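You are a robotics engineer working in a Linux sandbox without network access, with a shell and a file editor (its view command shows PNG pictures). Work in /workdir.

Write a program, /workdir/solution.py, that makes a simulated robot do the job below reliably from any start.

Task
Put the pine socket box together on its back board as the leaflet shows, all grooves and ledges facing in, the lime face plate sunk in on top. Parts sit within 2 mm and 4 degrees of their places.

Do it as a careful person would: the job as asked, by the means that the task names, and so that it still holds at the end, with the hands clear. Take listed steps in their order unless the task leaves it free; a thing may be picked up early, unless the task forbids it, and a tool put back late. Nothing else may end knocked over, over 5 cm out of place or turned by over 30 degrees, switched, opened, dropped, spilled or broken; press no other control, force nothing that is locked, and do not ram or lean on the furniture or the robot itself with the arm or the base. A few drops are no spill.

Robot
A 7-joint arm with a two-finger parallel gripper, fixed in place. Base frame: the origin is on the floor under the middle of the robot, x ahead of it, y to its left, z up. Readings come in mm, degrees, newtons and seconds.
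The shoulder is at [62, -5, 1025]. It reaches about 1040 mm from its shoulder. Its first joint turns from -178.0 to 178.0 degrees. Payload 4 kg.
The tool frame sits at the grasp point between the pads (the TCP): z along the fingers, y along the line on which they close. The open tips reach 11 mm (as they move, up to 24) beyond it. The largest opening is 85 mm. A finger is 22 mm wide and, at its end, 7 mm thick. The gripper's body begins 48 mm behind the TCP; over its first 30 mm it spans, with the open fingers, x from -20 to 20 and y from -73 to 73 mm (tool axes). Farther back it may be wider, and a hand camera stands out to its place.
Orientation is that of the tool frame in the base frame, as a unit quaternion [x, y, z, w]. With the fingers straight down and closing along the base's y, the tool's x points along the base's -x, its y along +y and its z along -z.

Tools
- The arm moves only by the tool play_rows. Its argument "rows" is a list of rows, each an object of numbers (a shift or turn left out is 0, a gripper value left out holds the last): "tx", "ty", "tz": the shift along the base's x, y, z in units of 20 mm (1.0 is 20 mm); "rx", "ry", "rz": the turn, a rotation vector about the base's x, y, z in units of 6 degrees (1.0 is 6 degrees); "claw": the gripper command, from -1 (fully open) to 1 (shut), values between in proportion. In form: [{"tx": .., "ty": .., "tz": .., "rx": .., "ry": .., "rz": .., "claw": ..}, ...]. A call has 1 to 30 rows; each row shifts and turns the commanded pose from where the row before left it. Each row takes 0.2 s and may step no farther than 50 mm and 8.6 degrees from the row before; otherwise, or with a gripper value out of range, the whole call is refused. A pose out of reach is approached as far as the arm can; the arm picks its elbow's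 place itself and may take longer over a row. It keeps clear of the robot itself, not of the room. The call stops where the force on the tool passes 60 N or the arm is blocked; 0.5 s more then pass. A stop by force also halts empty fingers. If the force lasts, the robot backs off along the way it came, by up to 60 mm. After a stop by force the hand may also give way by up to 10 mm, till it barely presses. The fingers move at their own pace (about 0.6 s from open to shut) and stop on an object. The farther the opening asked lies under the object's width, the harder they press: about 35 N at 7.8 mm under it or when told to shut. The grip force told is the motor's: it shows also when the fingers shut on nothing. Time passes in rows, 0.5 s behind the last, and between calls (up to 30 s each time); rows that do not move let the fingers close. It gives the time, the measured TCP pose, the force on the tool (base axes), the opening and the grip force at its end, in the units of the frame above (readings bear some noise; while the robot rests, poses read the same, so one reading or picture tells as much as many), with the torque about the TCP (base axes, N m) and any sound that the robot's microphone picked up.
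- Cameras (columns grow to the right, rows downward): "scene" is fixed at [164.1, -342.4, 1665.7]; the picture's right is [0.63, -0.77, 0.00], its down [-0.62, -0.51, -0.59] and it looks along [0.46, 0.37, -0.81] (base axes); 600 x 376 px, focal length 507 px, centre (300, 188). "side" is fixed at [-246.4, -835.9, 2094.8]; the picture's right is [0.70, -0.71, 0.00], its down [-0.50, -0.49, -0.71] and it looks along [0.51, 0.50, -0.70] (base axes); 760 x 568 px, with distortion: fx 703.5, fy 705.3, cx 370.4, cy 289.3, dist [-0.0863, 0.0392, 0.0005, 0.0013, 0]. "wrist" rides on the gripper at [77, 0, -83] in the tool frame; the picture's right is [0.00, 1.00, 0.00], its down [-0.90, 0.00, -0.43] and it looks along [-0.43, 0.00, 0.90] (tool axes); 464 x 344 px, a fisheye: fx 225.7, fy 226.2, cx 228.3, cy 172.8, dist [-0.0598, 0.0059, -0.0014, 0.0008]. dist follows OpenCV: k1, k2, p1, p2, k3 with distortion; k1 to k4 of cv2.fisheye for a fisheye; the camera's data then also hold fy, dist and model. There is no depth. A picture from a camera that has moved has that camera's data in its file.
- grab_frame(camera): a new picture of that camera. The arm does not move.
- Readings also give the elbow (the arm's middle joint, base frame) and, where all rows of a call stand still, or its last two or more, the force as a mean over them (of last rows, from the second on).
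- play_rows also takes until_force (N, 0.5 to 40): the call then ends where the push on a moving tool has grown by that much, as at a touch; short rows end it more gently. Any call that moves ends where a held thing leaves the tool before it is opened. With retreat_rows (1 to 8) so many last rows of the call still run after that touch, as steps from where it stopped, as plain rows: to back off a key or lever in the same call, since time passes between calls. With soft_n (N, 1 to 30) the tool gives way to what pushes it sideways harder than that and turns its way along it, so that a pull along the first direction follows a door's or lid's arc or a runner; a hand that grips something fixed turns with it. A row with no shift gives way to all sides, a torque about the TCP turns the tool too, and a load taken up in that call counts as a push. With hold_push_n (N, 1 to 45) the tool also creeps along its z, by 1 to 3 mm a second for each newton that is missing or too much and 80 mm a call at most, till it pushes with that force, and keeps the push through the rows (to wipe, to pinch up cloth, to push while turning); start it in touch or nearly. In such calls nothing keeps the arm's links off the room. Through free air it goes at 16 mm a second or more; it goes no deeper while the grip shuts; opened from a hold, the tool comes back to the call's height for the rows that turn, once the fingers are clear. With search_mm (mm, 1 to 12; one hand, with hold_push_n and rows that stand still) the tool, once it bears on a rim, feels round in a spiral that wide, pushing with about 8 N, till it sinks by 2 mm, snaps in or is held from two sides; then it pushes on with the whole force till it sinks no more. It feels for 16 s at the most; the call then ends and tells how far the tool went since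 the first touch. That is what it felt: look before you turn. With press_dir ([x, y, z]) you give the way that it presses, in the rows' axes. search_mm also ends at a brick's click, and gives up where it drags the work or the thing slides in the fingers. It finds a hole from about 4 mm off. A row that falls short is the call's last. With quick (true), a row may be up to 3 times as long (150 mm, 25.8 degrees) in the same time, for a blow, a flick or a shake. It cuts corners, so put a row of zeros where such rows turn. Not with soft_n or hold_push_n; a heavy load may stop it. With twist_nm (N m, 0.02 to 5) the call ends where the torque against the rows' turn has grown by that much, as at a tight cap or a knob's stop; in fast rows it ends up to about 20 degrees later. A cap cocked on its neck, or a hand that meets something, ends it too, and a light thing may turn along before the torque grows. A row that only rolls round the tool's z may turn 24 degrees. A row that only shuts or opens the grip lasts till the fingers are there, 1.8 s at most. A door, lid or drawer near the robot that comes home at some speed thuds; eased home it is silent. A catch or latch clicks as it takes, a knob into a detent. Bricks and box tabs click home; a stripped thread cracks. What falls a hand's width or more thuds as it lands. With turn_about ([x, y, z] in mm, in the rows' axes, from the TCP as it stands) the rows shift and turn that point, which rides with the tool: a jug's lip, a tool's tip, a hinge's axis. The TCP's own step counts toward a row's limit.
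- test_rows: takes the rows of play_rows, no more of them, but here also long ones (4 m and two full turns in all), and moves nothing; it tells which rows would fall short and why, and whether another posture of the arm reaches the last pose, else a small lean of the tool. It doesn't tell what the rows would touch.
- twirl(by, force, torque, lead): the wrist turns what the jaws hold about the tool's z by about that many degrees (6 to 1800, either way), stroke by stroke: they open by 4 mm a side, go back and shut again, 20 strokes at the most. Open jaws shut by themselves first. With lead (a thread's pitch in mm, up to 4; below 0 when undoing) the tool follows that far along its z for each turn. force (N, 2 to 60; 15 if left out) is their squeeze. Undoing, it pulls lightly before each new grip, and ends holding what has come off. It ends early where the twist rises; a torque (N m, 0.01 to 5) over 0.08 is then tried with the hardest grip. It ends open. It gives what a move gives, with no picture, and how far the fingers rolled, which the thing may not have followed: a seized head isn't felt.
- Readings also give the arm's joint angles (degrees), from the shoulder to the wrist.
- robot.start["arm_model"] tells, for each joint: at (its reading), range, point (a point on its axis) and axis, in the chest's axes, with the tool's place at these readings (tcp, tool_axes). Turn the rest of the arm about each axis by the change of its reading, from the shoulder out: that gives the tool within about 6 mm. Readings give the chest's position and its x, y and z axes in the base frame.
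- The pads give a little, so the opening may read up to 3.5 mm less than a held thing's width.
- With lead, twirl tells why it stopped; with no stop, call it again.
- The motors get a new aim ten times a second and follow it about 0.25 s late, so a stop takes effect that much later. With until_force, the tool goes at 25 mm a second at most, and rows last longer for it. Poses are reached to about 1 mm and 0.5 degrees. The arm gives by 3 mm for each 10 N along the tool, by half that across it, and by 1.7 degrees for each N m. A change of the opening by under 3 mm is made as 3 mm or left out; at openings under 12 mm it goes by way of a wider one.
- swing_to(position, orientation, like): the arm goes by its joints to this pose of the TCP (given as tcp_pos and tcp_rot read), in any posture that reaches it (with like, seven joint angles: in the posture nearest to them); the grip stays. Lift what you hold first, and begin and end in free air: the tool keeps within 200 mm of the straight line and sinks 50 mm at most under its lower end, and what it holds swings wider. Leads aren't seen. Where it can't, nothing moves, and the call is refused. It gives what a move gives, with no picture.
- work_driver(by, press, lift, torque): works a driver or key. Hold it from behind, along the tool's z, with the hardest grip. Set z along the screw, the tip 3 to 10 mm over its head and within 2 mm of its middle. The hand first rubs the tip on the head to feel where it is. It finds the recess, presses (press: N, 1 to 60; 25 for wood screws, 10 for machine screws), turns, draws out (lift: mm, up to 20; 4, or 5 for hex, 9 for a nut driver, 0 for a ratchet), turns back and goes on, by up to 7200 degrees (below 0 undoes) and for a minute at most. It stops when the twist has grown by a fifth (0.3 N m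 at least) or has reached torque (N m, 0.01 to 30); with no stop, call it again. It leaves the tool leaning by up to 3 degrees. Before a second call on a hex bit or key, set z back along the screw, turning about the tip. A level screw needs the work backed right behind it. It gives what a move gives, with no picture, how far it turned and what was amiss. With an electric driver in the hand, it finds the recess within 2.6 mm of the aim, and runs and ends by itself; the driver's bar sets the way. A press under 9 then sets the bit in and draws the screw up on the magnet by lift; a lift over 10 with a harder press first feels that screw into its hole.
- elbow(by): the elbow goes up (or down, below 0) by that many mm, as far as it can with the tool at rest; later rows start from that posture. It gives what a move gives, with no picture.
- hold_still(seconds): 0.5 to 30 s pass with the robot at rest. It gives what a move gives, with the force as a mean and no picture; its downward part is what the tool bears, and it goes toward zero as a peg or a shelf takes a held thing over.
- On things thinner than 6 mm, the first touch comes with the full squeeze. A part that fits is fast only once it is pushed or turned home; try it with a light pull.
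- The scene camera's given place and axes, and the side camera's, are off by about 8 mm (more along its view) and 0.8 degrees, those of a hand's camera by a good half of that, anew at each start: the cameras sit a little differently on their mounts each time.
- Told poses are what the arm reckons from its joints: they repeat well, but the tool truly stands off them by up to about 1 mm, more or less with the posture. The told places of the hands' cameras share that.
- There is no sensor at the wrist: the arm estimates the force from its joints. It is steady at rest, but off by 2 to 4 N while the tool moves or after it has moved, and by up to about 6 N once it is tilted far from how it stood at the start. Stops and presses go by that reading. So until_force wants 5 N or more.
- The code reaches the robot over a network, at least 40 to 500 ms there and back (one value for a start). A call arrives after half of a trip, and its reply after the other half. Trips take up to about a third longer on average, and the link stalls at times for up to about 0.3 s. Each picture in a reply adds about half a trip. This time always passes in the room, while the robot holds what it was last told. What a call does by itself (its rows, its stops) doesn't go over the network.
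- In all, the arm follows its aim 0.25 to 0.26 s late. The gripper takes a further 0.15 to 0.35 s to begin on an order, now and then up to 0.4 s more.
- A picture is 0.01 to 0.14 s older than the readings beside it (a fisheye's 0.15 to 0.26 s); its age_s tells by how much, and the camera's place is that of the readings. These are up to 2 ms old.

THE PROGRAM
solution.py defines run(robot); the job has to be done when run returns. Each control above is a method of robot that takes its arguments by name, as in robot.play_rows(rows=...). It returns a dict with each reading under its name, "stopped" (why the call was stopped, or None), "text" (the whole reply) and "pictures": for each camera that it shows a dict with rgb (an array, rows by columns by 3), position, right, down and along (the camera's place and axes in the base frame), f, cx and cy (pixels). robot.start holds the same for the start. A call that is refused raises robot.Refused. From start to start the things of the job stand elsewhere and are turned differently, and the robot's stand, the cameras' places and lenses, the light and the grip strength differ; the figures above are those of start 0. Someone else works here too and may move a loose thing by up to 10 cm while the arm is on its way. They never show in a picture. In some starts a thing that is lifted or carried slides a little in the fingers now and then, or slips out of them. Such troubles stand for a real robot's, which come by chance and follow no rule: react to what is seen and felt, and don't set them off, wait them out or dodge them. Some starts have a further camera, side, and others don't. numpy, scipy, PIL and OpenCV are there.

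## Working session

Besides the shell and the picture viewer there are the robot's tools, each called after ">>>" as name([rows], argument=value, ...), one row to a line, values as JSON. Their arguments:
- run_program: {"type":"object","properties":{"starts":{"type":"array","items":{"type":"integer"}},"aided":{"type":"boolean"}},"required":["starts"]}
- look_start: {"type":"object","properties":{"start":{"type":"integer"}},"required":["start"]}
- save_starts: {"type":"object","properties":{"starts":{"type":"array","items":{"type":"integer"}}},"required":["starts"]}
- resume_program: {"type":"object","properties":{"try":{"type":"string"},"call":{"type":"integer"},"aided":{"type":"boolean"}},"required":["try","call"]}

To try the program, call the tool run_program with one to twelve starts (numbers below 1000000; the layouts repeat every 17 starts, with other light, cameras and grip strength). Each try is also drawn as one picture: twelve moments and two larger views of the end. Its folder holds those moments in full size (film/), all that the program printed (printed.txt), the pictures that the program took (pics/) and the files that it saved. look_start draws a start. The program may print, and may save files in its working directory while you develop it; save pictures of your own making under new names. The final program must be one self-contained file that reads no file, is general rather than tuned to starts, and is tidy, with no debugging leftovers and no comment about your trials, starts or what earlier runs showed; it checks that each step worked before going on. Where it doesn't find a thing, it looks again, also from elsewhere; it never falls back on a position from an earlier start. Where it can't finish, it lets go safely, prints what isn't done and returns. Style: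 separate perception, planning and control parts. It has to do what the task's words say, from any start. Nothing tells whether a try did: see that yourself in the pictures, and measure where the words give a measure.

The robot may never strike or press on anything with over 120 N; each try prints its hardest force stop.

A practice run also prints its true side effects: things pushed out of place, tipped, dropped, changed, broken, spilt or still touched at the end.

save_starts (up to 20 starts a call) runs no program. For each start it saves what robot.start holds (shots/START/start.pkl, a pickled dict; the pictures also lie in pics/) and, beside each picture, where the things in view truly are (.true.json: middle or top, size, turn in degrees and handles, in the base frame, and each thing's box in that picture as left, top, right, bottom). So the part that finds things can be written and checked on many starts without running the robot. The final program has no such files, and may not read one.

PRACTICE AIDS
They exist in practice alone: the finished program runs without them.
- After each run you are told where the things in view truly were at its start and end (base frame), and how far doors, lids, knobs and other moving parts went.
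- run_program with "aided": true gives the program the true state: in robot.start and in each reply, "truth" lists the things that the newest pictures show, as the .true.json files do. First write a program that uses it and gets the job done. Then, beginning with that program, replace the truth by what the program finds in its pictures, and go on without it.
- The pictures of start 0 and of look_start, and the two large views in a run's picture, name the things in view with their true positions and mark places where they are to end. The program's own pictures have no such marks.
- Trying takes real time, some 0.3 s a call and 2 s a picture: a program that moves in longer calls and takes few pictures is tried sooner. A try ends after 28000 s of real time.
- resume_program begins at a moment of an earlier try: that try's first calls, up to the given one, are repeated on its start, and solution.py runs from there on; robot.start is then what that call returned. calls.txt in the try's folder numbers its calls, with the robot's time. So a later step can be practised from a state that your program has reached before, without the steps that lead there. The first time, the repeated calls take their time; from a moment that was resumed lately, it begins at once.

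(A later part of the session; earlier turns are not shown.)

>>> run_program(starts=[17,18,19,20,21,22,23,24,25], aided=true)

```text
start 17: the program ran to its end; ended at 78 s after 50 calls; force stops 0; side effects: none; picture: runs/009_start17/film.png
truly, at the start (base frame, mm): dowel middle [510.0, 25.0, 759.0], turned -95.0 degrees; dowel middle [507.0, -15.0, 759.0], turned -95.0 degrees; dowel middle [504.0, -54.0, 759.0], turned -95.0 degrees; dowel middle [501.0, -94.0, 759.0], turned -95.0 degrees; long side middle [597.0, -189.0, 760.0], turned 166.0 degrees; end piece middle [495.0, 217.0, 760.0], turned 52.0 degrees; long side middle [692.0, -267.0, 760.0], turned 7.0 degrees; end piece middle [647.0, 363.0, 760.0], turned -159.0 degrees; lime face plate middle [580.0, 345.0, 754.0], turned -90.0 degrees; clip-in switch middle [410.0, -452.0, 750.0], turned -85.0 degrees; clip-in switch middle [505.0, -452.0, 750.0], turned -93.0 degrees; clip-in switch middle [410.0, -517.0, 750.0], turned -87.0 degrees; clip-in switch middle [505.0, -517.0, 750.0], turned -96.0 degrees; clip-in blank middle [600.0, -452.0, 748.0], turned -86.0 degrees; clip-in switch middle [600.0, -517.0, 750.0], turned -90.0 degrees; dowel block middle [506.0, -35.0, 746.0], turned -95.0 degrees
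truly, at the end (base frame, mm): dowel middle [510.0, 25.0, 759.0], turned -95.0 degrees; dowel middle [507.0, -15.0, 759.0], turned -95.0 degrees; dowel middle [504.0, -54.0, 759.0], turned -95.0 degrees; dowel middle [501.0, -94.0, 759.0], turned -95.0 degrees; long side middle [597.0, -189.0, 760.0], turned 166.0 degrees; end piece middle [495.0, 217.0, 760.0], turned 52.0 degrees; long side middle [692.0, -267.0, 760.0], turned 7.0 degrees; end piece middle [647.0, 363.0, 760.0], turned -159.0 degrees; lime face plate middle [580.0, 345.0, 754.0], turned -90.0 degrees; back board middle [670.0, -25.0, 749.0], turned -90.0 degrees; dowel block middle [506.0, -35.0, 746.0], turned -95.0 degrees; socket box leaflet middle [781.0, 335.0, 873.0], turned -90.0 degrees; plate rest middle [580.0, 345.0, 746.0], turned -90.0 degrees
01] F=[ 1.1 -1.6 -1.5] M=[0.44, 0.28, 0.29] gap=85.2 0.0  []
survey   t=24.9 p=[ 398.5  325.  1060.4] err=[ 0.34 -1.24  0.33] [ 0.23 -0.13 -0.09] F=[ 1.4 -0.6 -2.2] M=[0.4, 0.29, 0.25] gap=85.2 0.0  []
survey   t=29.8 p=[ 398.5  326.4 1059.8] err=[ 0.35 -0.08 -0.17] [ 0.09  0.04 -0.05] F=[ 0.  -0.9 -0.3] M=[0.12, 0.02, -0.07] gap=85.2 0.1  []
survey   t=33.7 p=[ 495.8  175.8 1060.1] err=[ 0.02 -0.23  0.09] [ 0.14 -0.18  0.13] F=[ 0.1  0.3 -0.1] M=[0.06, -0.04, -0.03] gap=85.2 0.0  []
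survey   t=37.6 p=[ 530.2    0.4 1059.9] err=[ 0.18  0.36 -0.09] [ 0.2 -0.  -0.2] F=[0.8 0.3 1.2] M=[0.0, 0.22, -0.01] gap=85.2 0.1  []
survey   t=41.7 p=[ 495.7 -176.1 1060.2] err=[-0.07 -0.03  0.18] [ 0.18 -0.14  0.09] F=[ 1.  -0.1  0.5] M=[0.07, 0.19, -0.11] gap=85.2 0.1  []
survey   t=45.6 p=[ 398.5 -326.6 1060.1] err=[ 0.37 -0.1   0.09] [-0.15  0.17  0.09] F=[ 1.1 -0.2 -0.1] M=[0.13, 0.22, -0.14] gap=85.2 0.1  []
[('back board', (670.0, -25.0, 749.0)), ('clip-in blank', (600.0, -452.0, 748.0)), ('clip-in switch', (410.0, -517.0, 750.0)), ('clip-in switch', (410.0, -452.0, 750.0)), ('clip-in switch', (505.0, -517.0, 750.0)), ('clip-in switch', (505.0, -452.0, 750.0)), ('clip-in switch', (600.0, -517.0, 750.0)), ('dowel', (501.0, -94.0, 759.0)), ('dowel', (504.0, -54.0, 759.0)), ('dowel', (507.0, -15.0, 759.0)), ('dowel', (510.0, 25.0, 759.0)), ('dowel block', (506.0, -35.0, 746.0)), ('end piece', (495.0, 217.0, 760.0)), ('end piece', (647.0, 363.0, 760.0)), ('lime face plate', (580.0, 345.0, 754.0)), ('long side', (597.0, -189.0, 760.0)), ('long side', (692.0, -267.0, 760.0)), ('plate rest', (580.0, 345.0, 746.0)), ('socket box leaflet', (781.0, 335.0, 873.0))]
cal      t=54.0 p=[629.9  -0.3 845.5] err=[-0.09 -0.37  0.46] [0.22 0.07 0.07] F=[ 0.6 -1.1  0.1] M=[0.27, 0.11, -0.07] gap=85.2 0.0  []
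cal      t=58.6 p=[671.5  30.  860.2] err=[ 0.02 -0.08  0.17] [-0.03  0.07 -0.19] F=[-0.6 -0.8  1.1] M=[0.25, -0.02, 0.05] gap=85.2 0.0  []
cal      t=63.3 p=[611.8 -24.9 806. ] err=[-0.4   0.09  0.65] [0.   0.04 0.  ] F=[ 1.1 -0.8  0.6] M=[0.2, 0.37, 0.14] gap=85.2 0.0  []
cal      t=67.4 p=[638.8  24.7 825.7] err=[-0.09 -0.28  0.65] [-0.11 -0.    0.  ] F=[ 2.4 -1.2  0. ] M=[0.28, 0.37, 0.02] gap=85.2 0.1  []
cal      t=72.9 p=[709.6 -56.9 825.5] err=[-0.38 -0.75  0.47] [-0.08  0.08  0.15] F=[ 1.6 -0.6 -0.4] M=[0.08, 0.3, -0.01] gap=85.2 0.1  []
cal      t=76.8 p=[642.2 -15.7 867. ] err=[ 0.27 -1.16  0.33] [0.27 0.02 0.2 ] F=[ 1.3 -1.1  0.1] M=[0.19, 0.18, -0.01] gap=85.2 0.0  []

start 18: the program ran to its end; ended at 66 s after 50 calls; force stops 0; side effects: none; picture: runs/009_start18/film.png
truly, at the start (base frame, mm): dowel middle [453.0, 77.0, 759.0], turned -92.0 degrees; dowel middle [451.0, 37.0, 759.0], turned -92.0 degrees; dowel middle [450.0, -3.0, 759.0], turned -92.0 degrees; dowel middle [448.0, -43.0, 759.0], turned -92.0 degrees; long side middle [593.0, -225.0, 760.0], turned 12.0 degrees; end piece middle [393.0, 166.0, 760.0], turned 29.0 degrees; long side middle [567.0, -342.0, 760.0], turned 146.0 degrees; end piece middle [388.0, -84.0, 760.0], turned 163.0 degrees; lime face plate middle [434.0, 366.0, 754.0], turned -90.0 degrees; clip-in switch middle [310.0, -452.0, 750.0], turned -85.0 degrees; clip-in switch middle [405.0, -452.0, 750.0], turned -93.0 degrees; clip-in blank middle [500.0, -452.0, 748.0], turned -86.0 degrees; clip-in switch middle [310.0, -517.0, 750.0], turned -87.0 degrees; clip-in switch middle [405.0, -517.0, 750.0], turned -96.0 degrees; clip-in switch middle [500.0, -517.0, 750.0], turned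 -90.0 degrees; dowel block middle [451.0, 17.0, 746.0], turned -92.0 degrees
truly, at the end (base frame, mm): dowel middle [453.0, 77.0, 759.0], turned -92.0 degrees; dowel middle [451.0, 37.0, 759.0], turned -92.0 degrees; dowel middle [450.0, -3.0, 759.0], turned -92.0 degrees; dowel middle [448.0, -43.0, 759.0], turned -92.0 degrees; long side middle [593.0, -225.0, 760.0], turned 12.0 degrees; end piece middle [393.0, 166.0, 760.0], turned 29.0 degrees; long side middle [567.0, -342.0, 760.0], turned 146.0 degrees; end piece middle [388.0, -84.0, 760.0], turned 163.0 degrees; lime face plate middle [434.0, 366.0, 754.0], turned -90.0 degrees; back board middle [570.0, -25.0, 749.0], turned -90.0 degrees; dowel block middle [451.0, 17.0, 746.0], turned -92.0 degrees; socket box leaflet middle [681.0, 335.0, 873.0], turned -90.0 degrees; plate rest middle [434.0, 366.0, 746.0], turned -90.0 degrees
0 0.1  []
survey   t=20.5 p=[ 398.3  327.  1060.4] err=[0.18 0.43 0.33] [0.03 0.05 0.32] F=[-1.3 -1.8  0.9] M=[0.05, -0.22, 0.1] gap=85.0 0.1  []
survey   t=23.6 p=[ 398.4  326.7 1059.7] err=[ 0.27  0.18 -0.26] [ 0.22 -0.02  0.04] F=[-0.9 -0.3  1. ] M=[0.04, -0.1, -0.22] gap=85.0 0.1  []
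survey   t=27.2 p=[ 494.7  178.  1060. ] err=[-0.94  1.69  0.  ] [ 0.14 -0.18  0.23] F=[-0.3  1.4  1.1] M=[-0.22, -0.04, -0.08] gap=85.0 0.1  []
survey   t=30.1 p=[ 529.7    1.2 1060. ] err=[-0.27  1.07  0.  ] [ 0.2  -0.1   0.31] F=[ 0.3  0.2 -0.1] M=[-0.02, -0.02, -0.09] gap=85.0 0.1  []
survey   t=33.7 p=[ 496.  -175.7 1060.4] err=[0.2  0.33 0.36] [ 0.08 -0.12 -0.13] F=[-0.5  0.3  0.7] M=[0.04, -0.04, -0.18] gap=85.0 0.1  []
survey   t=37.3 p=[ 399.  -325.2 1060.3] err=[0.83 1.17 0.27] [-0.04 -0.1   0.05] F=[-0.2 -0.7  1.9] M=[0.21, -0.17, -0.11] gap=85.0 0.1  []
[('back board', (570.0, -25.0, 749.0)), ('clip-in blank', (500.0, -452.0, 748.0)), ('clip-in switch', (310.0, -517.0, 750.0)), ('clip-in switch', (310.0, -452.0, 750.0)), ('clip-in switch', (405.0, -517.0, 750.0)), ('clip-in switch', (405.0, -452.0, 750.0)), ('clip-in switch', (500.0, -517.0, 750.0)), ('dowel', (448.0, -43.0, 759.0)), ('dowel', (450.0, -3.0, 759.0)), ('dowel', (451.0, 37.0, 759.0)), ('dowel', (453.0, 77.0, 759.0)), ('dowel block', (451.0, 17.0, 746.0)), ('end piece', (388.0, -84.0, 760.0)), ('end piece', (393.0, 166.0, 760.0)), ('lime face plate', (434.0, 366.0, 754.0)), ('long side', (567.0, -342.0, 760.0)), ('long side', (593.0, -225.0, 760.0)), ('plate rest', (434.0, 366.0, 746.0)), ('red tape gun', (408.0, 652.0, 769.0)), ('socket box leaflet', (681.0, 335.0, 873.0))]
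cal      t=45.9 p=[530.3  -0.4 845.3] err=[ 0.27 -0.46  0.27] [-0.07  0.07  0.  ] F=[-0.2  0.   1.6] M=[0.19, -0.01, 0.08] gap=85.0 0.0  []
cal      t=50.1 p=[570.9  29.8 860.2] err=[-0.53 -0.27  0.17] [-0.24  0.17  0.12] F=[-0.2  0.2  0. ] M=[0.01, -0.06, -0.05] gap=85.0 0.2  []
cal      t=54.0 p=[511.9 -25.6 805.8] err=[-0.31 -0.56  0.47] [ 0.1  -0.07  0.02] F=[-0.8 -1.3  1.8] M=[0.03, 0.0, 0.11] gap=85.0 0.0  []
cal      t=57.3 p=[538.3  24.2 825.4] err=[-0.56 -0.75  0.37] [-0.11 -0.32 -0.11] F=[ 0.4 -0.1  0.7] M=[0.03, 0.01, -0.09] gap=85.0 0.0  []
cal      t=62.5 p=[610.  -56.1 824.8] err=[ 0.    0.   -0.19] [ 0.23  0.08 -0.3 ] F=[ 0.2 -0.8  0.7] M=[0.2, 0.06, -0.01] gap=85.0 0.2  []
cal      t=65.5 p=[541.6 -15.3 866.4] err=[-0.29 -0.79 -0.23] [ 0.2   0.09 -0.05] F=[ 0.1 -0.7  0.2] M=[0.22, -0.03, -0.19] gap=85.0 0.1  []

start 19: the program ran to its end; ended at 65 s after 51 calls; force stops 0; side effects: none; picture: runs/009_start19/film.png
truly, at the start (base frame, mm): dowel middle [542.0, 108.0, 759.0], turned -74.0 degrees; dowel middle [553.0, 70.0, 759.0], turned -74.0 degrees; dowel middle [563.0, 31.0, 759.0], turned -74.0 degrees; dowel middle [574.0, -7.0, 759.0], turned -74.0 degrees; long side middle [714.0, -152.0, 760.0], turned -166.0 degrees; end piece middle [568.0, 185.0, 760.0], turned -106.0 degrees; long side middle [692.0, -288.0, 760.0], turned 172.0 degrees; end piece middle [699.0, 375.0, 760.0], turned 4.0 degrees; lime face plate middle [572.0, 335.0, 754.0], turned -88.0 degrees; plate rest middle [572.0, 335.0, 746.0], turned -88.0 degrees; dowel block middle [558.0, 51.0, 746.0], turned -74.0 degrees
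truly, at the end (base frame, mm): dowel middle [542.0, 108.0, 759.0], turned -74.0 degrees; dowel middle [553.0, 70.0, 759.0], turned -74.0 degrees; dowel middle [563.0, 31.0, 759.0], turned -74.0 degrees; dowel middle [574.0, -7.0, 759.0], turned -74.0 degrees; long side middle [714.0, -152.0, 760.0], turned -166.0 degrees; end piece middle [568.0, 185.0, 760.0], turned -106.0 degrees; long side middle [692.0, -288.0, 760.0], turned 172.0 degrees; end piece middle [699.0, 375.0, 760.0], turned 4.0 degrees; lime face plate middle [572.0, 335.0, 754.0], turned -88.0 degrees; back board middle [720.0, 25.0, 749.0], turned -90.0 degrees; dowel block middle [558.0, 51.0, 746.0], turned -74.0 degrees; plate rest middle [572.0, 335.0, 746.0], turned -88.0 degrees; socket box leaflet middle [831.0, 385.0, 873.0], turned -90.0 degrees
  0.24] [0.03 0.31 0.22] F=[ 1.3  1.1 -1.3] M=[-0.43, 0.14, 0.23] gap=85.2 0.0  []
survey   t=22.9 p=[ 398.8  325.8 1060.1] err=[ 0.59 -0.57  0.08] [-0.   -0.13 -0.04] F=[ 0.7  1.5 -1.7] M=[-0.26, -0.08, 0.43] gap=85.2 0.1  []
survey   t=26.7 p=[ 398.5  327.1 1060.3] err=[0.35 0.52 0.26] [ 0.04 -0.09 -0.05] F=[1.8 0.  0.2] M=[-0.01, 0.41, 0.06] gap=85.2 0.0  []
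survey   t=29.6 p=[ 495.9  177.  1060.1] err=[0.11 0.82 0.09] [-0.06 -0.22  0.13] F=[ 0.4  1.9 -1.3] M=[-0.3, -0.01, 0.09] gap=85.2 0.1  []
survey   t=32.4 p=[ 530.4    1.  1059.9] err=[ 0.36  0.89 -0.09] [0.  0.2 0. ] F=[ 0.   0.1 -1.2] M=[-0.06, -0.04, 0.11] gap=85.2 0.0  []
survey   t=35.5 p=[ 495.4 -175.3 1060.4] err=[-0.34  0.69  0.36] [ 0.06 -0.22  0.19] F=[-0.5  2.1 -1.4] M=[-0.3, -0.05, 0.21] gap=85.2 0.0  []
survey   t=39.0 p=[ 399.1 -325.1 1060. ] err=[0.92 1.26 0.  ] [ 0.06 -0.14 -0.05] F=[ 0.6  0.  -0.2] M=[-0.14, 0.22, 0.15] gap=85.2 0.0  []
[('back board', (720.0, 25.0, 749.0)), ('blue fuse', (430.0, -605.0, 753.0)), ('clip-in blank', (650.0, -402.0, 748.0)), ('clip-in switch', (460.0, -467.0, 750.0)), ('clip-in switch', (460.0, -402.0, 750.0)), ('clip-in switch', (555.0, -467.0, 750.0)), ('clip-in switch', (555.0, -402.0, 750.0)), ('clip-in switch', (650.0, -467.0, 750.0)), ('dowel', (542.0, 108.0, 759.0)), ('dowel', (553.0, 70.0, 759.0)), ('dowel', (563.0, 31.0, 759.0)), ('dowel', (574.0, -7.0, 759.0)), ('dowel block', (558.0, 51.0, 746.0)), ('end piece', (568.0, 185.0, 760.0)), ('end piece', (699.0, 375.0, 760.0)), ('lime face plate', (572.0, 335.0, 754.0)), ('long side', (692.0, -288.0, 760.0)), ('long side', (714.0, -152.0, 760.0)), ('plate rest', (572.0, 335.0, 746.0))]
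cal      t=47.0 p=[680.5  49.5 845.2] err=[ 0.46 -0.55  0.18] [ 0.07 -0.07  0.  ] F=[-0.6 -0.5 -1.1] M=[0.08, -0.14, -0.04] gap=85.2 0.0  []
cal      t=50.3 p=[721.4  79.7 859.5] err=[-0.07 -0.36 -0.47] [0.23 0.2  0.05] F=[ 0.1 -0.5 -1.8] M=[-0.19, 0.04, 0.26] gap=85.2 0.0  []
cal      t=53.9 p=[662.3  24.1 805.6] err=[ 0.06 -0.84  0.28] [ 0.1  -0.17  0.02] F=[1.2 0.4 0.7] M=[-0.23, 0.21, 0.24] gap=85.2 0.0  []
cal      t=56.8 p=[689.5  74.6 825.2] err=[ 0.56 -0.37  0.19] [0.11 0.11 0.11] F=[ 0.8 -1.4 -0.5] M=[0.19, 0.02, 0.05] gap=85.2 0.0  []
cal      t=61.3 p=[760.3  -7.8 824.8] err=[ 0.28 -1.59 -0.19] [0.   0.15 0.15] F=[1.4 1.1 0.4] M=[-0.24, -0.05, 0.16] gap=85.2 0.1  []
cal      t=64.9 p=[692.2  35.3 865.8] err=[ 0.27 -0.22 -0.8 ] [ 0.03 -0.03  0.06] F=[ 0.7 -0.5 -0.5] M=[0.03, 0.08, 0.04] gap=85.2 0.1  []

start 20: the program ran to its end; ended at 59 s after 50 calls; force stops 0; side effects: none; picture: runs/009_start20/film.png
truly, at the start (base frame, mm): dowel middle [518.0, 193.0, 759.0], turned -100.0 degrees; dowel middle [511.0, 153.0, 759.0], turned -100.0 degrees; dowel middle [504.0, 114.0, 759.0], turned -100.0 degrees; dowel middle [497.0, 75.0, 759.0], turned -100.0 degrees; long side middle [618.0, -107.0, 760.0], turned -3.0 degrees; end piece middle [448.0, 215.0, 760.0], turned 170.0 degrees; long side middle [706.0, -168.0, 760.0], turned 177.0 degrees; end piece middle [460.0, -30.0, 760.0], turned 118.0 degrees; lime face plate middle [515.0, 503.0, 754.0], turned -62.0 degrees; clip-in switch middle [455.0, -302.0, 750.0], turned -93.0 degrees; clip-in blank middle [550.0, -302.0, 748.0], turned -86.0 degrees; clip-in switch middle [455.0, -367.0, 750.0], turned -96.0 degrees; clip-in switch middle [550.0, -367.0, 750.0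], turned -90.0 degrees; clip-in switch middle [360.0, -302.0, 750.0], turned -85.0 degrees; clip-in switch middle [360.0, -367.0, 750.0], turned -87.0 degrees; blue fuse middle [330.0, -505.0, 753.0], turned -82.0 degrees
truly, at the end (base frame, mm): dowel middle [518.0, 193.0, 759.0], turned -100.0 degrees; dowel middle [511.0, 153.0, 759.0], turned -100.0 degrees; dowel middle [504.0, 114.0, 759.0], turned -100.0 degrees; dowel middle [497.0, 75.0, 759.0], turned -100.0 degrees; long side middle [618.0, -107.0, 760.0], turned -3.0 degrees; end piece middle [448.0, 215.0, 760.0], turned 170.0 degrees; long side middle [706.0, -168.0, 760.0], turned 177.0 degrees; end piece middle [460.0, -30.0, 760.0], turned 118.0 degrees; lime face plate middle [515.0, 503.0, 754.0], turned -62.0 degrees; back board middle [620.0, 125.0, 749.0], turned -90.0 degrees; dowel block middle [508.0, 134.0, 746.0], turned -100.0 degrees; socket box leaflet middle [710.0, 487.0, 873.0], turned -94.0 degrees; plate rest middle [515.0, 503.0, 746.0], turned -62.0 degrees
0.05, 0.31] gap=85.3 0.1  []
survey   t=18.7 p=[ 398.6  325.8 1059.5] err=[ 0.43 -0.57 -0.42] [0.05 0.22 0.01] F=[-0.7 -2.9  0.8] M=[0.31, -0.12, 0.08] gap=85.3 0.1  []
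survey   t=21.5 p=[ 398.   325.2 1060. ] err=[-0.08 -1.11  0.  ] [ 0.16 -0.15  0.04] F=[ 0.9 -1.5  0.9] M=[0.16, 0.09, 0.02] gap=85.3 0.0  []
survey   t=24.9 p=[ 494.6  177.8 1059.9] err=[-1.03  1.52 -0.09] [ 0.22 -0.06  0.13] F=[ 1.1 -0.6  1.7] M=[0.09, 0.11, 0.1] gap=85.3 0.1  []
survey   t=27.6 p=[ 529.4    0.8 1059.2] err=[-0.53  0.71 -0.71] [0.1 0.2 0.2] F=[ 0.9 -0.4  3.3] M=[0.09, -0.01, 0.1] gap=85.3 0.1  []
survey   t=31.1 p=[ 496.2 -174.5 1059.7] err=[ 0.38  1.41 -0.27] [-0.08  0.12  0.19] F=[-0.2 -1.5  1. ] M=[0.14, 0.08, -0.06] gap=85.3 0.1  []
survey   t=33.8 p=[ 399.2 -325.4 1060. ] err=[1.01 0.99 0.  ] [ 0.04  0.1  -0.05] F=[ 1.2 -1.5  0.6] M=[0.29, 0.17, 0.08] gap=85.3 0.0  []
[('back board', (620.0, 125.0, 749.0)), ('blue fuse', (330.0, -505.0, 753.0)), ('clip-in blank', (550.0, -302.0, 748.0)), ('clip-in switch', (360.0, -367.0, 750.0)), ('clip-in switch', (360.0, -302.0, 750.0)), ('clip-in switch', (455.0, -367.0, 750.0)), ('clip-in switch', (455.0, -302.0, 750.0)), ('clip-in switch', (550.0, -367.0, 750.0)), ('dowel', (497.0, 75.0, 759.0)), ('dowel', (504.0, 114.0, 759.0)), ('dowel', (511.0, 153.0, 759.0)), ('dowel', (518.0, 193.0, 759.0)), ('dowel block', (508.0, 134.0, 746.0)), ('end piece', (448.0, 215.0, 760.0)), ('end piece', (460.0, -30.0, 760.0)), ('lime face plate', (515.0, 503.0, 754.0)), ('long side', (618.0, -107.0, 760.0)), ('long side', (706.0, -168.0, 760.0)), ('plate rest', (515.0, 503.0, 746.0)), ('socket box leaflet', (710.0, 487.0, 873.0))]
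cal      t=42.2 p=[580.9 149.7 844.6] err=[ 0.82 -0.37 -0.37] [-0.  -0.3  0. ] F=[ 0.  -1.8  1.9] M=[0.12, 0.06, 0.07] gap=85.3 0.0  []
cal      t=45.5 p=[622.5 180.2 859.2] err=[ 0.94  0.1  -0.75] [-0.05  0.09  0.14] F=[ 0.  -1.6  0.6] M=[0.12, -0.05, 0.01] gap=85.3 0.1  []
cal      t=49.1 p=[563.4 124.3 804.5] err=[ 1.09 -0.65 -0.74] [0.   0.04 0.  ] F=[ 0.8 -1.2  0.7] M=[0.05, 0.09, 0.07] gap=85.3 0.0  []
cal      t=52.0 p=[589.7 174.3 824.3] err=[ 0.75 -0.65 -0.65] [ 0.21 -0.11 -0.21] F=[-0.4 -1.1  0.7] M=[-0.02, -0.04, 0.12] gap=85.3 0.0  []
cal      t=56.2 p=[660.4  92.9 824.8] err=[ 0.38 -0.94 -0.19] [ 0.   -0.15  0.  ] F=[ 0.4 -0.9  0.9] M=[0.1, 0.1, 0.1] gap=85.3 0.0  []
cal      t=58.9 p=[592.2 134.7 866.2] err=[ 0.27 -0.79 -0.42] [-0.07 -0.09  0.13] F=[ 1.  -1.6  1.5] M=[0.23, 0.03, -0.01] gap=85.3 0.0  []

start 21: the program ran to its end; ended at 80 s after 51 calls; force stops 0; side effects: none; picture: runs/009_start21/film.png
truly, at the start (base frame, mm): dowel middle [564.0, 114.0, 759.0], turned -90.0 degrees; dowel middle [564.0, 74.0, 759.0], turned -90.0 degrees; dowel middle [565.0, 34.0, 759.0], turned -90.0 degrees; dowel middle [565.0, -6.0, 759.0], turned -90.0 degrees; long side middle [654.0, -169.0, 760.0], turned -15.0 degrees; end piece middle [494.0, -58.0, 760.0], turned -7.0 degrees; long side middle [719.0, -243.0, 760.0], turned 2.0 degrees; end piece middle [489.0, 304.0, 760.0], turned -1.0 degrees; lime face plate middle [579.0, 376.0, 754.0], turned -84.0 degrees; dowel block middle [564.0, 54.0, 746.0], turned -90.0 degrees; back board middle [670.0, 25.0, 749.0], turned -90.0 degrees
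truly, at the end (base frame, mm): dowel middle [564.0, 114.0, 759.0], turned -90.0 degrees; dowel middle [564.0, 74.0, 759.0], turned -90.0 degrees; dowel middle [565.0, 34.0, 759.0], turned -90.0 degrees; dowel middle [565.0, -6.0, 759.0], turned -90.0 degrees; long side middle [654.0, -169.0, 760.0], turned -15.0 degrees; end piece middle [494.0, -58.0, 760.0], turned -7.0 degrees; long side middle [719.0, -243.0, 760.0], turned 2.0 degrees; end piece middle [489.0, 304.0, 760.0], turned -1.0 degrees; lime face plate middle [579.0, 376.0, 754.0], turned -84.0 degrees; back board middle [670.0, 25.0, 749.0], turned -90.0 degrees; dowel block middle [564.0, 54.0, 746.0], turned -90.0 degrees; socket box leaflet middle [780.0, 374.0, 873.0], turned -93.0 degrees; plate rest middle [579.0, 376.0, 746.0], turned -84.0 degrees
0.0  []
survey   t=27.0 p=[ 397.8  326.6 1060.4] err=[-0.24  0.09  0.33] [-0.01  0.07  0.09] F=[ 1.4 -0.3  0.5] M=[-0.04, 0.31, 0.07] gap=85.3 0.1  []
survey   t=31.2 p=[ 398.   326.6 1060.5] err=[-0.08  0.09  0.43] [ 0.13 -0.05  0.04] F=[ 0.5  1.8 -0.1] M=[-0.18, 0.23, -0.17] gap=85.3 0.0  []
survey   t=35.1 p=[ 496.1  175.6 1060.9] err=[ 0.28 -0.41  0.79] [-0.1  -0.02  0.13] F=[ 0.   1.3 -0.1] M=[-0.11, 0.13, -0.06] gap=85.3 0.1  []
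survey   t=39.0 p=[ 530.2   -0.2 1060.2] err=[ 0.18 -0.18  0.18] [0.1 0.1 0.1] F=[-0.3  2.2  0.8] M=[-0.44, 0.02, -0.13] gap=85.3 0.1  []
survey   t=42.9 p=[ 495.1 -175.9 1060.5] err=[-0.61  0.15  0.45] [ 0.04  0.2  -0.01] F=[ 0.   2.8 -0.7] M=[-0.36, -0.1, -0.32] gap=85.3 0.1  []
survey   t=46.7 p=[ 397.4 -326.2 1060.5] err=[-0.63  0.26  0.45] [-0.14 -0.06 -0.05] F=[-0.8  1.4 -0.8] M=[-0.33, 0.01, 0.11] gap=85.3 0.0  []
[('back board', (670.0, 25.0, 749.0)), ('blue fuse', (380.0, -605.0, 753.0)), ('clip-in blank', (600.0, -402.0, 748.0)), ('clip-in switch', (410.0, -467.0, 750.0)), ('clip-in switch', (410.0, -402.0, 750.0)), ('clip-in switch', (505.0, -467.0, 750.0)), ('clip-in switch', (505.0, -402.0, 750.0)), ('clip-in switch', (600.0, -467.0, 750.0)), ('dowel', (564.0, 74.0, 759.0)), ('dowel', (564.0, 114.0, 759.0)), ('dowel', (565.0, -6.0, 759.0)), ('dowel', (565.0, 34.0, 759.0)), ('dowel block', (564.0, 54.0, 746.0)), ('end piece', (489.0, 304.0, 760.0)), ('end piece', (494.0, -58.0, 760.0)), ('lime face plate', (579.0, 376.0, 754.0)), ('long side', (654.0, -169.0, 760.0)), ('long side', (719.0, -243.0, 760.0)), ('plate rest', (579.0, 376.0, 746.0)), ('socket box leaflet', (780.0, 374.0, 873.0))]
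cal      t=56.8 p=[630.   50.8 845.2] err=[0.   0.64 0.18] [-0.   -0.15  0.15] F=[-0.3  0.9 -0.2] M=[-0.07, 0.03, -0.27] gap=85.3 0.1  []
cal      t=61.2 p=[671.   80.5 860.4] err=[-0.44  0.38  0.36] [ 0.11 -0.1   0.02] F=[-0.9  1.  -0.8] M=[-0.16, 0.21, -0.18] gap=85.3 0.1  []
cal      t=66.0 p=[612.1  26.3 805.4] err=[-0.12  1.21  0.09] [-0.08  0.04 -0.13] F=[ 1.4  1.1 -0.4] M=[-0.24, 0.49, -0.09] gap=85.3 0.1  []
cal      t=70.1 p=[638.7  76.4 825.3] err=[-0.19  1.31  0.28] [-0.   -0.11  0.  ] F=[ 0.  -0.1 -1.8] M=[0.14, 0.08, -0.12] gap=85.3 0.0  []
cal      t=75.6 p=[709.8  -6.  825.3] err=[-0.19  0.09  0.28] [0.   0.3  0.15] F=[-1.2  2.5 -0.1] M=[-0.28, -0.08, -0.28] gap=85.3 0.1  []
cal      t=79.4 p=[641.5  35.7 866.7] err=[-0.38  0.16  0.05] [ 0.09 -0.12  0.06] F=[-1.1  1.9 -0.7] M=[-0.33, 0.09, 0.05] gap=85.3 0.1  []

start 22: the program ran to its end; ended at 78 s after 51 calls; force stops 0; side effects: none; picture: runs/009_start22/film.png
truly, at the start (base frame, mm): dowel middle [616.0, 20.0, 759.0], turned -112.0 degrees; dowel middle [601.0, -17.0, 759.0], turned -112.0 degrees; dowel middle [586.0, -54.0, 759.0], turned -112.0 degrees; dowel middle [571.0, -91.0, 759.0], turned -112.0 degrees; long side middle [726.0, -209.0, 760.0], turned -153.0 degrees; end piece middle [528.0, 348.0, 760.0], turned 174.0 degrees; long side middle [652.0, -333.0, 760.0], turned -170.0 degrees; end piece middle [606.0, 87.0, 760.0], turned 85.0 degrees; lime face plate middle [615.0, 267.0, 754.0], turned -100.0 degrees; plate rest middle [615.0, 267.0, 746.0], turned -100.0 degrees
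truly, at the end (base frame, mm): dowel middle [616.0, 20.0, 759.0], turned -112.0 degrees; dowel middle [601.0, -17.0, 759.0], turned -112.0 degrees; dowel middle [586.0, -54.0, 759.0], turned -112.0 degrees; dowel middle [571.0, -91.0, 759.0], turned -112.0 degrees; long side middle [726.0, -209.0, 760.0], turned -153.0 degrees; end piece middle [528.0, 348.0, 760.0], turned 174.0 degrees; long side middle [652.0, -333.0, 760.0], turned -170.0 degrees; end piece middle [606.0, 87.0, 760.0], turned 85.0 degrees; lime face plate middle [615.0, 267.0, 754.0], turned -100.0 degrees; back board middle [720.0, -25.0, 749.0], turned -90.0 degrees; dowel block middle [593.0, -36.0, 746.0], turned -112.0 degrees; plate rest middle [615.0, 267.0, 746.0], turned -100.0 degrees; socket box leaflet middle [826.0, 341.0, 873.0], turned -90.0 degrees
.25] gap=85.0 0.0  []
survey   t=26.5 p=[ 398.8  326.1 1059.8] err=[ 0.59 -0.32 -0.17] [0.05 0.22 0.01] F=[ 2.8 -1.   0.7] M=[0.12, 0.27, 0.14] gap=85.0 0.0  []
survey   t=31.0 p=[ 398.9  326.8 1060.2] err=[0.69 0.27 0.17] [-0.04  0.09  0.04] F=[ 0.3  1.  -1.6] M=[-0.29, -0.2, -0.26] gap=85.0 0.0  []
survey   t=34.5 p=[ 495.6  176.1 1059.8] err=[-0.15  0.03 -0.17] [-0.12  0.08  0.13] F=[ 0.3 -0.8 -0.7] M=[0.08, -0.08, -0.05] gap=85.0 0.0  []
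survey   t=38.8 p=[ 530.8    1.4 1060.1] err=[0.71 1.24 0.09] [-0.1 -0.   0.1] F=[ 0.   0.4 -0.2] M=[0.02, -0.13, 0.02] gap=85.0 0.0  []
survey   t=42.3 p=[ 495.5 -175.1 1059.8] err=[-0.25  0.87 -0.18] [-0.   -0.   -0.01] F=[ 2.1 -0.9 -1.3] M=[0.19, 0.24, -0.04] gap=85.0 0.1  []
survey   t=46.0 p=[ 398.4 -325.7 1060. ] err=[0.28 0.72 0.  ] [0.04 0.1  0.09] F=[ 1.7 -0.5 -0.9] M=[0.04, -0.1, 0.04] gap=85.0 0.1  []
[('back board', (720.0, -25.0, 749.0)), ('blue fuse', (430.0, -655.0, 753.0)), ('clip-in blank', (650.0, -452.0, 748.0)), ('clip-in switch', (460.0, -517.0, 750.0)), ('clip-in switch', (460.0, -452.0, 750.0)), ('clip-in switch', (555.0, -517.0, 750.0)), ('clip-in switch', (555.0, -452.0, 750.0)), ('clip-in switch', (650.0, -517.0, 750.0)), ('dowel', (571.0, -91.0, 759.0)), ('dowel', (586.0, -54.0, 759.0)), ('dowel', (601.0, -17.0, 759.0)), ('dowel', (616.0, 20.0, 759.0)), ('dowel block', (593.0, -36.0, 746.0)), ('end piece', (528.0, 348.0, 760.0)), ('end piece', (606.0, 87.0, 760.0)), ('lime face plate', (615.0, 267.0, 754.0)), ('long side', (652.0, -333.0, 760.0)), ('long side', (726.0, -209.0, 760.0)), ('plate rest', (615.0, 267.0, 746.0)), ('socket box leaflet', (826.0, 341.0, 873.0))]
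cal      t=54.6 p=[680.   -0.7 845.8] err=[ 0.   -0.73  0.73] [-0.15  0.   -0.15] F=[1.4 0.5 0.9] M=[0.05, -0.18, -0.09] gap=85.0 0.0  []
cal      t=58.9 p=[721.7  29.5 860.2] err=[ 0.21 -0.55  0.17] [-0.04  0.07 -0.1 ] F=[-0.8 -0.2 -0.7] M=[0.03, -0.31, -0.18] gap=85.0 0.1  []
cal      t=63.8 p=[662.  -25.8 805.8] err=[-0.21 -0.74  0.47] [ 0.02  0.27 -0.1 ] F=[ 0.3 -0.5  0.3] M=[0.29, -0.11, -0.19] gap=85.0 0.1  []
cal      t=67.5 p=[689.3  23.8 824.9] err=[ 0.37 -1.12 -0.09] [-0.21  0.11  0.  ] F=[ 2.4 -0.2 -1.8] M=[0.01, 0.2, -0.15] gap=85.0 0.0  []
cal      t=72.6 p=[759.7 -57.3 825.7] err=[-0.28 -1.12  0.66] [ 0.08 -0.23 -0.08] F=[0.  1.4 0.5] M=[-0.14, -0.08, 0.06] gap=85.0 0.1  []
cal      t=77.0 p=[692.5 -15.4 867. ] err=[ 0.56 -0.88  0.33] [ 0.02 -0.04 -0.03] F=[ 0.4 -1.  -1.9] M=[-0.01, -0.4, -0.17] gap=85.0 0.0  []

start 23: the program ran to its end; ended at 77 s after 50 calls; force stops 0; side effects: none; picture: runs/009_start23/film.png
truly, at the start (base frame, mm): dowel middle [593.0, -160.0, 759.0], turned -71.0 degrees; long side middle [681.0, -303.0, 760.0], turned -11.0 degrees; end piece middle [620.0, 38.0, 760.0], turned 140.0 degrees; long side middle [626.0, -383.0, 760.0], turned -165.0 degrees; end piece middle [568.0, 284.0, 760.0], turned -8.0 degrees; lime face plate middle [672.0, 232.0, 754.0], turned -82.0 degrees; dowel block middle [573.0, -103.0, 746.0], turned -71.0 degrees; back board middle [720.0, -125.0, 749.0], turned -90.0 degrees; plate rest middle [672.0, 232.0, 746.0], turned -82.0 degrees; socket box leaflet middle [830.0, 228.0, 873.0], turned -89.0 degrees
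truly, at the end (base frame, mm): dowel middle [553.0, -46.0, 759.0], turned -71.0 degrees; dowel middle [566.0, -84.0, 759.0], turned -71.0 degrees; dowel middle [580.0, -122.0, 759.0], turned -71.0 degrees; dowel middle [593.0, -160.0, 759.0], turned -71.0 degrees; long side middle [681.0, -303.0, 760.0], turned -11.0 degrees; end piece middle [620.0, 38.0, 760.0], turned 140.0 degrees; long side middle [626.0, -383.0, 760.0], turned -165.0 degrees; end piece middle [568.0, 284.0, 760.0], turned -8.0 degrees; lime face plate middle [672.0, 232.0, 754.0], turned -82.0 degrees; back board middle [720.0, -125.0, 749.0], turned -90.0 degrees; dowel block middle [573.0, -103.0, 746.0], turned -71.0 degrees; plate rest middle [672.0, 232.0, 746.0], turned -82.0 degrees; socket box leaflet middle [830.0, 228.0, 873.0], turned -89.0 degrees
 F=[-0.7 -1.5 -1.3] M=[0.25, -0.09, 0.2] gap=85.1 0.0  []
survey   t=20.0 p=[ 495.5  175.6 1060.4] err=[-0.22 -0.37  0.32] [ 0.23  0.17 -0.02] F=[-0.6 -1.5 -1.1] M=[0.21, 0.12, -0.13] gap=85.1 0.0  []
survey   t=23.9 p=[ 398.2  326.1 1059.8] err=[ 0.09 -0.32 -0.17] [ 0.16  0.04 -0.06] F=[ 0.5 -0.7  0. ] M=[0.17, 0.1, -0.05] gap=85.1 0.0  []
survey   t=28.6 p=[ 398.4  327.3 1060.6] err=[0.27 0.69 0.51] [-0.04  0.09 -0.18] F=[-0.5 -0.8  0.9] M=[-0.04, -0.06, -0.02] gap=85.1 0.2  []
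survey   t=33.1 p=[ 495.2  177.  1060.1] err=[-0.5   0.82  0.09] [-0.04  0.2   0.13] F=[-0.9 -0.2  1.6] M=[-0.01, -0.1, 0.05] gap=85.1 0.1  []
survey   t=36.9 p=[ 529.7    1.2 1060.6] err=[-0.27  1.07  0.53] [ 0.  -0.   0.1] F=[-1.  -0.1 -0.5] M=[-0.11, -0.08, -0.04] gap=85.1 0.1  []
survey   t=40.7 p=[ 495.8 -174.7 1060.4] err=[0.02 1.23 0.36] [-0.06  0.22  0.19] F=[-0.3  0.1  0. ] M=[-0.03, -0.12, -0.09] gap=85.1 0.0  []
survey   t=45.1 p=[ 399.2 -325.6 1060.4] err=[1.01 0.81 0.36] [-0.02  0.23 -0.05] F=[-1.6 -0.6  0.9] M=[0.01, -0.16, -0.1] gap=85.1 0.0  []
[('back board', (720.0, -125.0, 749.0)), ('clip-in switch', (460.0, -617.0, 750.0)), ('clip-in switch', (460.0, -552.0, 750.0)), ('clip-in switch', (555.0, -552.0, 750.0)), ('dowel', (580.0, -122.0, 759.0)), ('dowel', (593.0, -160.0, 759.0)), ('dowel block', (573.0, -103.0, 746.0)), ('end piece', (568.0, 284.0, 760.0)), ('end piece', (620.0, 38.0, 760.0)), ('lime face plate', (672.0, 232.0, 754.0)), ('long side', (626.0, -383.0, 760.0)), ('long side', (681.0, -303.0, 760.0)), ('plate rest', (672.0, 232.0, 746.0)), ('red tape gun', (558.0, 552.0, 769.0)), ('socket box leaflet', (830.0, 228.0, 873.0))]
cal      t=53.4 p=[679.8 -99.5 845.6] err=[-0.18  0.37  0.55] [-0.22 -0.07 -0.15] F=[-0.4 -0.1  0. ] M=[0.0, -0.08, -0.17] gap=85.1 0.0  []
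cal      t=57.7 p=[721.6 -69.6 860.2] err=[0.11 0.28 0.17] [-0.04  0.07 -0.1 ] F=[-1.   0.6  0.2] M=[-0.22, -0.04, 0.13] gap=85.1 0.1  []
cal      t=62.2 p=[ 662.3 -125.   806. ] err=[0.06 0.   0.65] [-0.1  -0.17 -0.02] F=[0.5 0.7 0. ] M=[0.03, 0.25, -0.06] gap=85.1 0.2  []
cal      t=66.0 p=[689.5 -74.6 825.6] err=[0.56 0.37 0.56] [ 0.11 -0.11  0.  ] F=[-1.7 -0.3  1.1] M=[-0.05, -0.25, -0.04] gap=85.1 0.1  []
cal      t=72.1 p=[ 760.4 -155.3  825.3] err=[0.38 0.75 0.28] [-0.15 -0.   -0.15] F=[-1.   0.8  0.8] M=[-0.02, -0.16, -0.06] gap=85.1 0.0  []
cal      t=75.9 p=[ 691.8 -114.2  867.6] err=[-0.1   0.25  0.9 ] [-0.12  0.02  0.36] F=[-0.8 -0.6  1.4] M=[-0.01, -0.23, -0.1] gap=85.1 0.0  []

start 24: the program ran to its end; ended at 64 s after 50 calls; force stops 0; side effects: none; picture: runs/009_start24/film.png
truly, at the start (base frame, mm): long side middle [679.0, -279.0, 760.0], turned -14.0 degrees; end piece middle [617.0, 192.0, 760.0], turned -171.0 degrees; long side middle [580.0, -377.0, 760.0], turned -3.0 degrees; end piece middle [587.0, 64.0, 760.0], turned 147.0 degrees; lime face plate middle [523.0, 260.0, 754.0], turned -78.0 degrees; dowel block middle [531.0, -77.0, 746.0], turned -60.0 degrees; back board middle [670.0, -75.0, 749.0], turned -90.0 degrees
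truly, at the end (base frame, mm): dowel middle [501.0, -25.0, 759.0], turned -60.0 degrees; dowel middle [521.0, -60.0, 759.0], turned -60.0 degrees; dowel middle [541.0, -94.0, 759.0], turned -60.0 degrees; dowel middle [561.0, -129.0, 759.0], turned -60.0 degrees; long side middle [679.0, -279.0, 760.0], turned -14.0 degrees; end piece middle [617.0, 192.0, 760.0], turned -171.0 degrees; long side middle [580.0, -377.0, 760.0], turned -3.0 degrees; end piece middle [587.0, 64.0, 760.0], turned 147.0 degrees; lime face plate middle [523.0, 260.0, 754.0], turned -78.0 degrees; back board middle [670.0, -75.0, 749.0], turned -90.0 degrees; dowel block middle [531.0, -77.0, 746.0], turned -60.0 degrees; socket box leaflet middle [769.0, 275.0, 873.0], turned -92.0 degrees; plate rest middle [523.0, 260.0, 746.0], turned -78.0 degrees
 gap=85.2 0.1  []
survey   t=17.8 p=[ 496.4  175.3 1059.6] err=[ 0.5  -0.61 -0.32] [-0.16  0.01 -0.25] F=[ 0.1 -0.3  2.8] M=[0.05, 0.31, 0.25] gap=85.2 0.0  []
survey   t=20.8 p=[ 397.9  324.8 1060.1] err=[-0.16 -1.41  0.08] [-0.19  0.02  0.  ] F=[1.6 0.8 2.1] M=[-0.23, 0.21, 0.24] gap=85.2 0.0  []
survey   t=24.8 p=[ 398.1  327.2 1060.3] err=[0.01 0.61 0.26] [-0.05 -0.13  0.04] F=[ 0.9 -0.7  0.9] M=[0.09, 0.12, 0.07] gap=85.2 0.0  []
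survey   t=27.7 p=[ 495.   176.2 1060. ] err=[-0.68  0.12  0.  ] [ 0.04 -0.2   0.13] F=[ 2.9  0.8 -1. ] M=[-0.06, 0.46, -0.09] gap=85.2 0.0  []
survey   t=30.9 p=[ 529.9    0.7 1060. ] err=[-0.09  0.62  0.  ] [0.  0.1 0.2] F=[ 1.6  3.2 -0.8] M=[-0.56, 0.25, 0.05] gap=85.2 0.1  []
survey   t=34.0 p=[ 495.3 -175.3 1060.2] err=[-0.43  0.69  0.18] [ 0.1  -0.02 -0.13] F=[2.1 2.2 0.2] M=[-0.45, 0.36, 0.06] gap=85.2 0.1  []
survey   t=36.9 p=[ 398.  -326.  1059.6] err=[-0.08  0.44 -0.36] [ 0.19 -0.08  0.19] F=[0.6 0.3 2.1] M=[-0.01, 0.17, 0.02] gap=85.2 0.0  []
[('back board', (670.0, -75.0, 749.0)), ('clip-in blank', (600.0, -502.0, 748.0)), ('clip-in switch', (410.0, -567.0, 750.0)), ('clip-in switch', (410.0, -502.0, 750.0)), ('clip-in switch', (505.0, -567.0, 750.0)), ('clip-in switch', (505.0, -502.0, 750.0)), ('clip-in switch', (600.0, -567.0, 750.0)), ('dowel block', (531.0, -77.0, 746.0)), ('end piece', (587.0, 64.0, 760.0)), ('end piece', (617.0, 192.0, 760.0)), ('lime face plate', (523.0, 260.0, 754.0)), ('long side', (580.0, -377.0, 760.0)), ('long side', (679.0, -279.0, 760.0)), ('plate rest', (523.0, 260.0, 746.0)), ('red tape gun', (508.0, 602.0, 769.0)), ('socket box leaflet', (769.0, 275.0, 873.0))]
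cal      t=44.7 p=[628.9 -50.1 845.6] err=[-1.01 -0.18  0.55] [-0.15  0.   -0.15] F=[2.3 1.4 0.2] M=[-0.39, 0.4, 0.06] gap=85.2 0.0  []
cal      t=48.4 p=[670.3 -20.1 860.3] err=[-1.09 -0.18  0.27] [-0.01  0.18  0.13] F=[2.3 0.7 0.7] M=[-0.21, 0.32, -0.02] gap=85.2 0.0  []
cal      t=52.2 p=[610.9 -75.1 805.8] err=[-1.24 -0.09  0.47] [ 0.02  0.04 -0.1 ] F=[0.8 1.6 0.4] M=[-0.11, 0.31, 0.15] gap=85.2 0.0  []
cal      t=55.3 p=[637.6 -25.8 825.3] err=[-1.21 -0.75  0.28] [ 0.11 -0.21  0.  ] F=[ 1.6 -1.  -0.3] M=[0.07, 0.27, -0.04] gap=85.2 0.2  []
cal      t=60.6 p=[ 709.4 -106.2  825.1] err=[-0.56 -0.09  0.09] [-0.15  0.   -0.08] F=[ 0.  -0.6 -1.7] M=[-0.08, 0.04, -0.02] gap=85.2 0.1  []
cal      t=63.7 p=[640.5 -64.3 866.5] err=[-1.33  0.16 -0.14] [-0.25  0.18  0.11] F=[ 3.4 -1.1  1.4] M=[0.2, 0.5, -0.16] gap=85.2 0.1  []

start 25: the program ran to its end; ended at 59 s after 50 calls; force stops 0; side effects: none; picture: runs/009_start25/film.png
truly, at the start (base frame, mm): long side middle [623.0, -395.0, 760.0], turned -13.0 degrees; end piece middle [424.0, 16.0, 760.0], turned 29.0 degrees; long side middle [646.0, -298.0, 760.0], turned 6.0 degrees; end piece middle [539.0, 64.0, 760.0], turned -75.0 degrees; lime face plate middle [521.0, 288.0, 754.0], turned -97.0 degrees; dowel block middle [502.0, -93.0, 746.0], turned -86.0 degrees; back board middle [620.0, -125.0, 749.0], turned -90.0 degrees
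truly, at the end (base frame, mm): dowel middle [498.0, -33.0, 759.0], turned -86.0 degrees; dowel middle [501.0, -73.0, 759.0], turned -86.0 degrees; dowel middle [503.0, -113.0, 759.0], turned -86.0 degrees; dowel middle [506.0, -153.0, 759.0], turned -86.0 degrees; long side middle [623.0, -395.0, 760.0], turned -13.0 degrees; end piece middle [424.0, 16.0, 760.0], turned 29.0 degrees; long side middle [646.0, -298.0, 760.0], turned 6.0 degrees; end piece middle [539.0, 64.0, 760.0], turned -75.0 degrees; lime face plate middle [521.0, 288.0, 754.0], turned -97.0 degrees; back board middle [620.0, -125.0, 749.0], turned -90.0 degrees; dowel block middle [502.0, -93.0, 746.0], turned -86.0 degrees; socket box leaflet middle [707.0, 233.0, 873.0], turned -90.0 degrees; plate rest middle [521.0, 288.0, 746.0], turned -97.0 degrees
[-0.33, 0.11, -0.22] gap=85.2 0.1  []
survey   t=16.9 p=[ 496.2  175.6 1059.3] err=[ 0.34 -0.37 -0.56] [ 0.13  0.24 -0.04] F=[-1.6  0.1  0.2] M=[-0.08, -0.36, -0.11] gap=85.2 0.0  []
survey   t=19.7 p=[ 398.2  325.7 1059.8] err=[ 0.09 -0.66 -0.17] [ 0.03  0.11 -0.11] F=[-1.2 -0.3 -1.3] M=[0.12, -0.27, -0.1] gap=85.2 0.0  []
survey   t=23.4 p=[ 398.9  326.9 1059.6] err=[ 0.69  0.35 -0.34] [ 0.11 -0.27 -0.18] F=[-0.8  0.8 -0.3] M=[-0.07, -0.17, -0.02] gap=85.2 0.0  []
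survey   t=26.0 p=[ 496.2  176.3 1059.5] err=[ 0.37  0.21 -0.44] [-0.04  0.2   0.13] F=[0. 4. 0.] M=[-0.62, -0.15, 0.02] gap=85.2 0.1  []
survey   t=28.7 p=[ 530.2    0.3 1059.3] err=[ 0.18  0.27 -0.62] [ 0.1  -0.1   0.31] F=[0.7 2.1 2.2] M=[-0.4, 0.16, -0.11] gap=85.2 0.1  []
survey   t=31.4 p=[ 495.6 -175.8 1059.4] err=[-0.16  0.24 -0.54] [ 0.08 -0.12  0.29] F=[-1.2  4.8 -1.2] M=[-0.92, -0.23, 0.04] gap=85.2 0.1  []
survey   t=34.8 p=[ 398.6 -325.2 1060.2] err=[0.46 1.17 0.18] [-0.08 -0.19  0.28] F=[-1.7  1.9 -1.6] M=[-0.42, -0.3, -0.21] gap=85.2 0.1  []
[('back board', (620.0, -125.0, 749.0)), ('clip-in blank', (550.0, -552.0, 748.0)), ('clip-in switch', (360.0, -617.0, 750.0)), ('clip-in switch', (360.0, -552.0, 750.0)), ('clip-in switch', (455.0, -617.0, 750.0)), ('clip-in switch', (455.0, -552.0, 750.0)), ('dowel block', (502.0, -93.0, 746.0)), ('end piece', (424.0, 16.0, 760.0)), ('end piece', (539.0, 64.0, 760.0)), ('lime face plate', (521.0, 288.0, 754.0)), ('long side', (623.0, -395.0, 760.0)), ('long side', (646.0, -298.0, 760.0)), ('plate rest', (521.0, 288.0, 746.0)), ('red tape gun', (458.0, 552.0, 769.0)), ('socket box leaflet', (707.0, 233.0, 873.0))]
cal      t=41.8 p=[580.6 -99.9 844.7] err=[ 0.55  0.   -0.27] [-0.07  0.07  0.07] F=[-2.2  1.8 -0.4] M=[-0.38, -0.28, -0.05] gap=85.2 0.1  []
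cal      t=45.1 p=[621.9 -69.9 859.3] err=[ 0.39  0.01 -0.66] [ 0.02  0.15 -0.34] F=[-1.2  0.2 -0.5] M=[0.03, -0.08, -0.03] gap=85.2 0.2  []
cal      t=48.6 p=[ 563.2 -125.2  805. ] err=[ 0.9  -0.19 -0.28] [0.   0.04 0.  ] F=[1.8 2.8 1.1] M=[-0.37, 0.45, -0.28] gap=85.2 0.0  []
cal      t=51.5 p=[589.1 -75.2 824.9] err=[ 0.19 -0.19 -0.09] [ 0.21 -0.32 -0.21] F=[-1.5  0.5  0.4] M=[-0.11, -0.1, 0.0] gap=85.2 0.0  []
cal      t=55.8 p=[ 660.4 -156.3  824.8] err=[ 0.38 -0.19 -0.19] [0.08 0.23 0.  ] F=[-1.8  1.9 -0.7] M=[-0.27, -0.2, 0.08] gap=85.2 0.1  []
cal      t=59.2 p=[ 593.  -114.6  865.7] err=[ 1.03 -0.13 -0.89] [ 0.18 -0.06  0.06] F=[ 1.1  2.4 -1. ] M=[-0.44, 0.26, 0.01] gap=85.2 0.1  []
```

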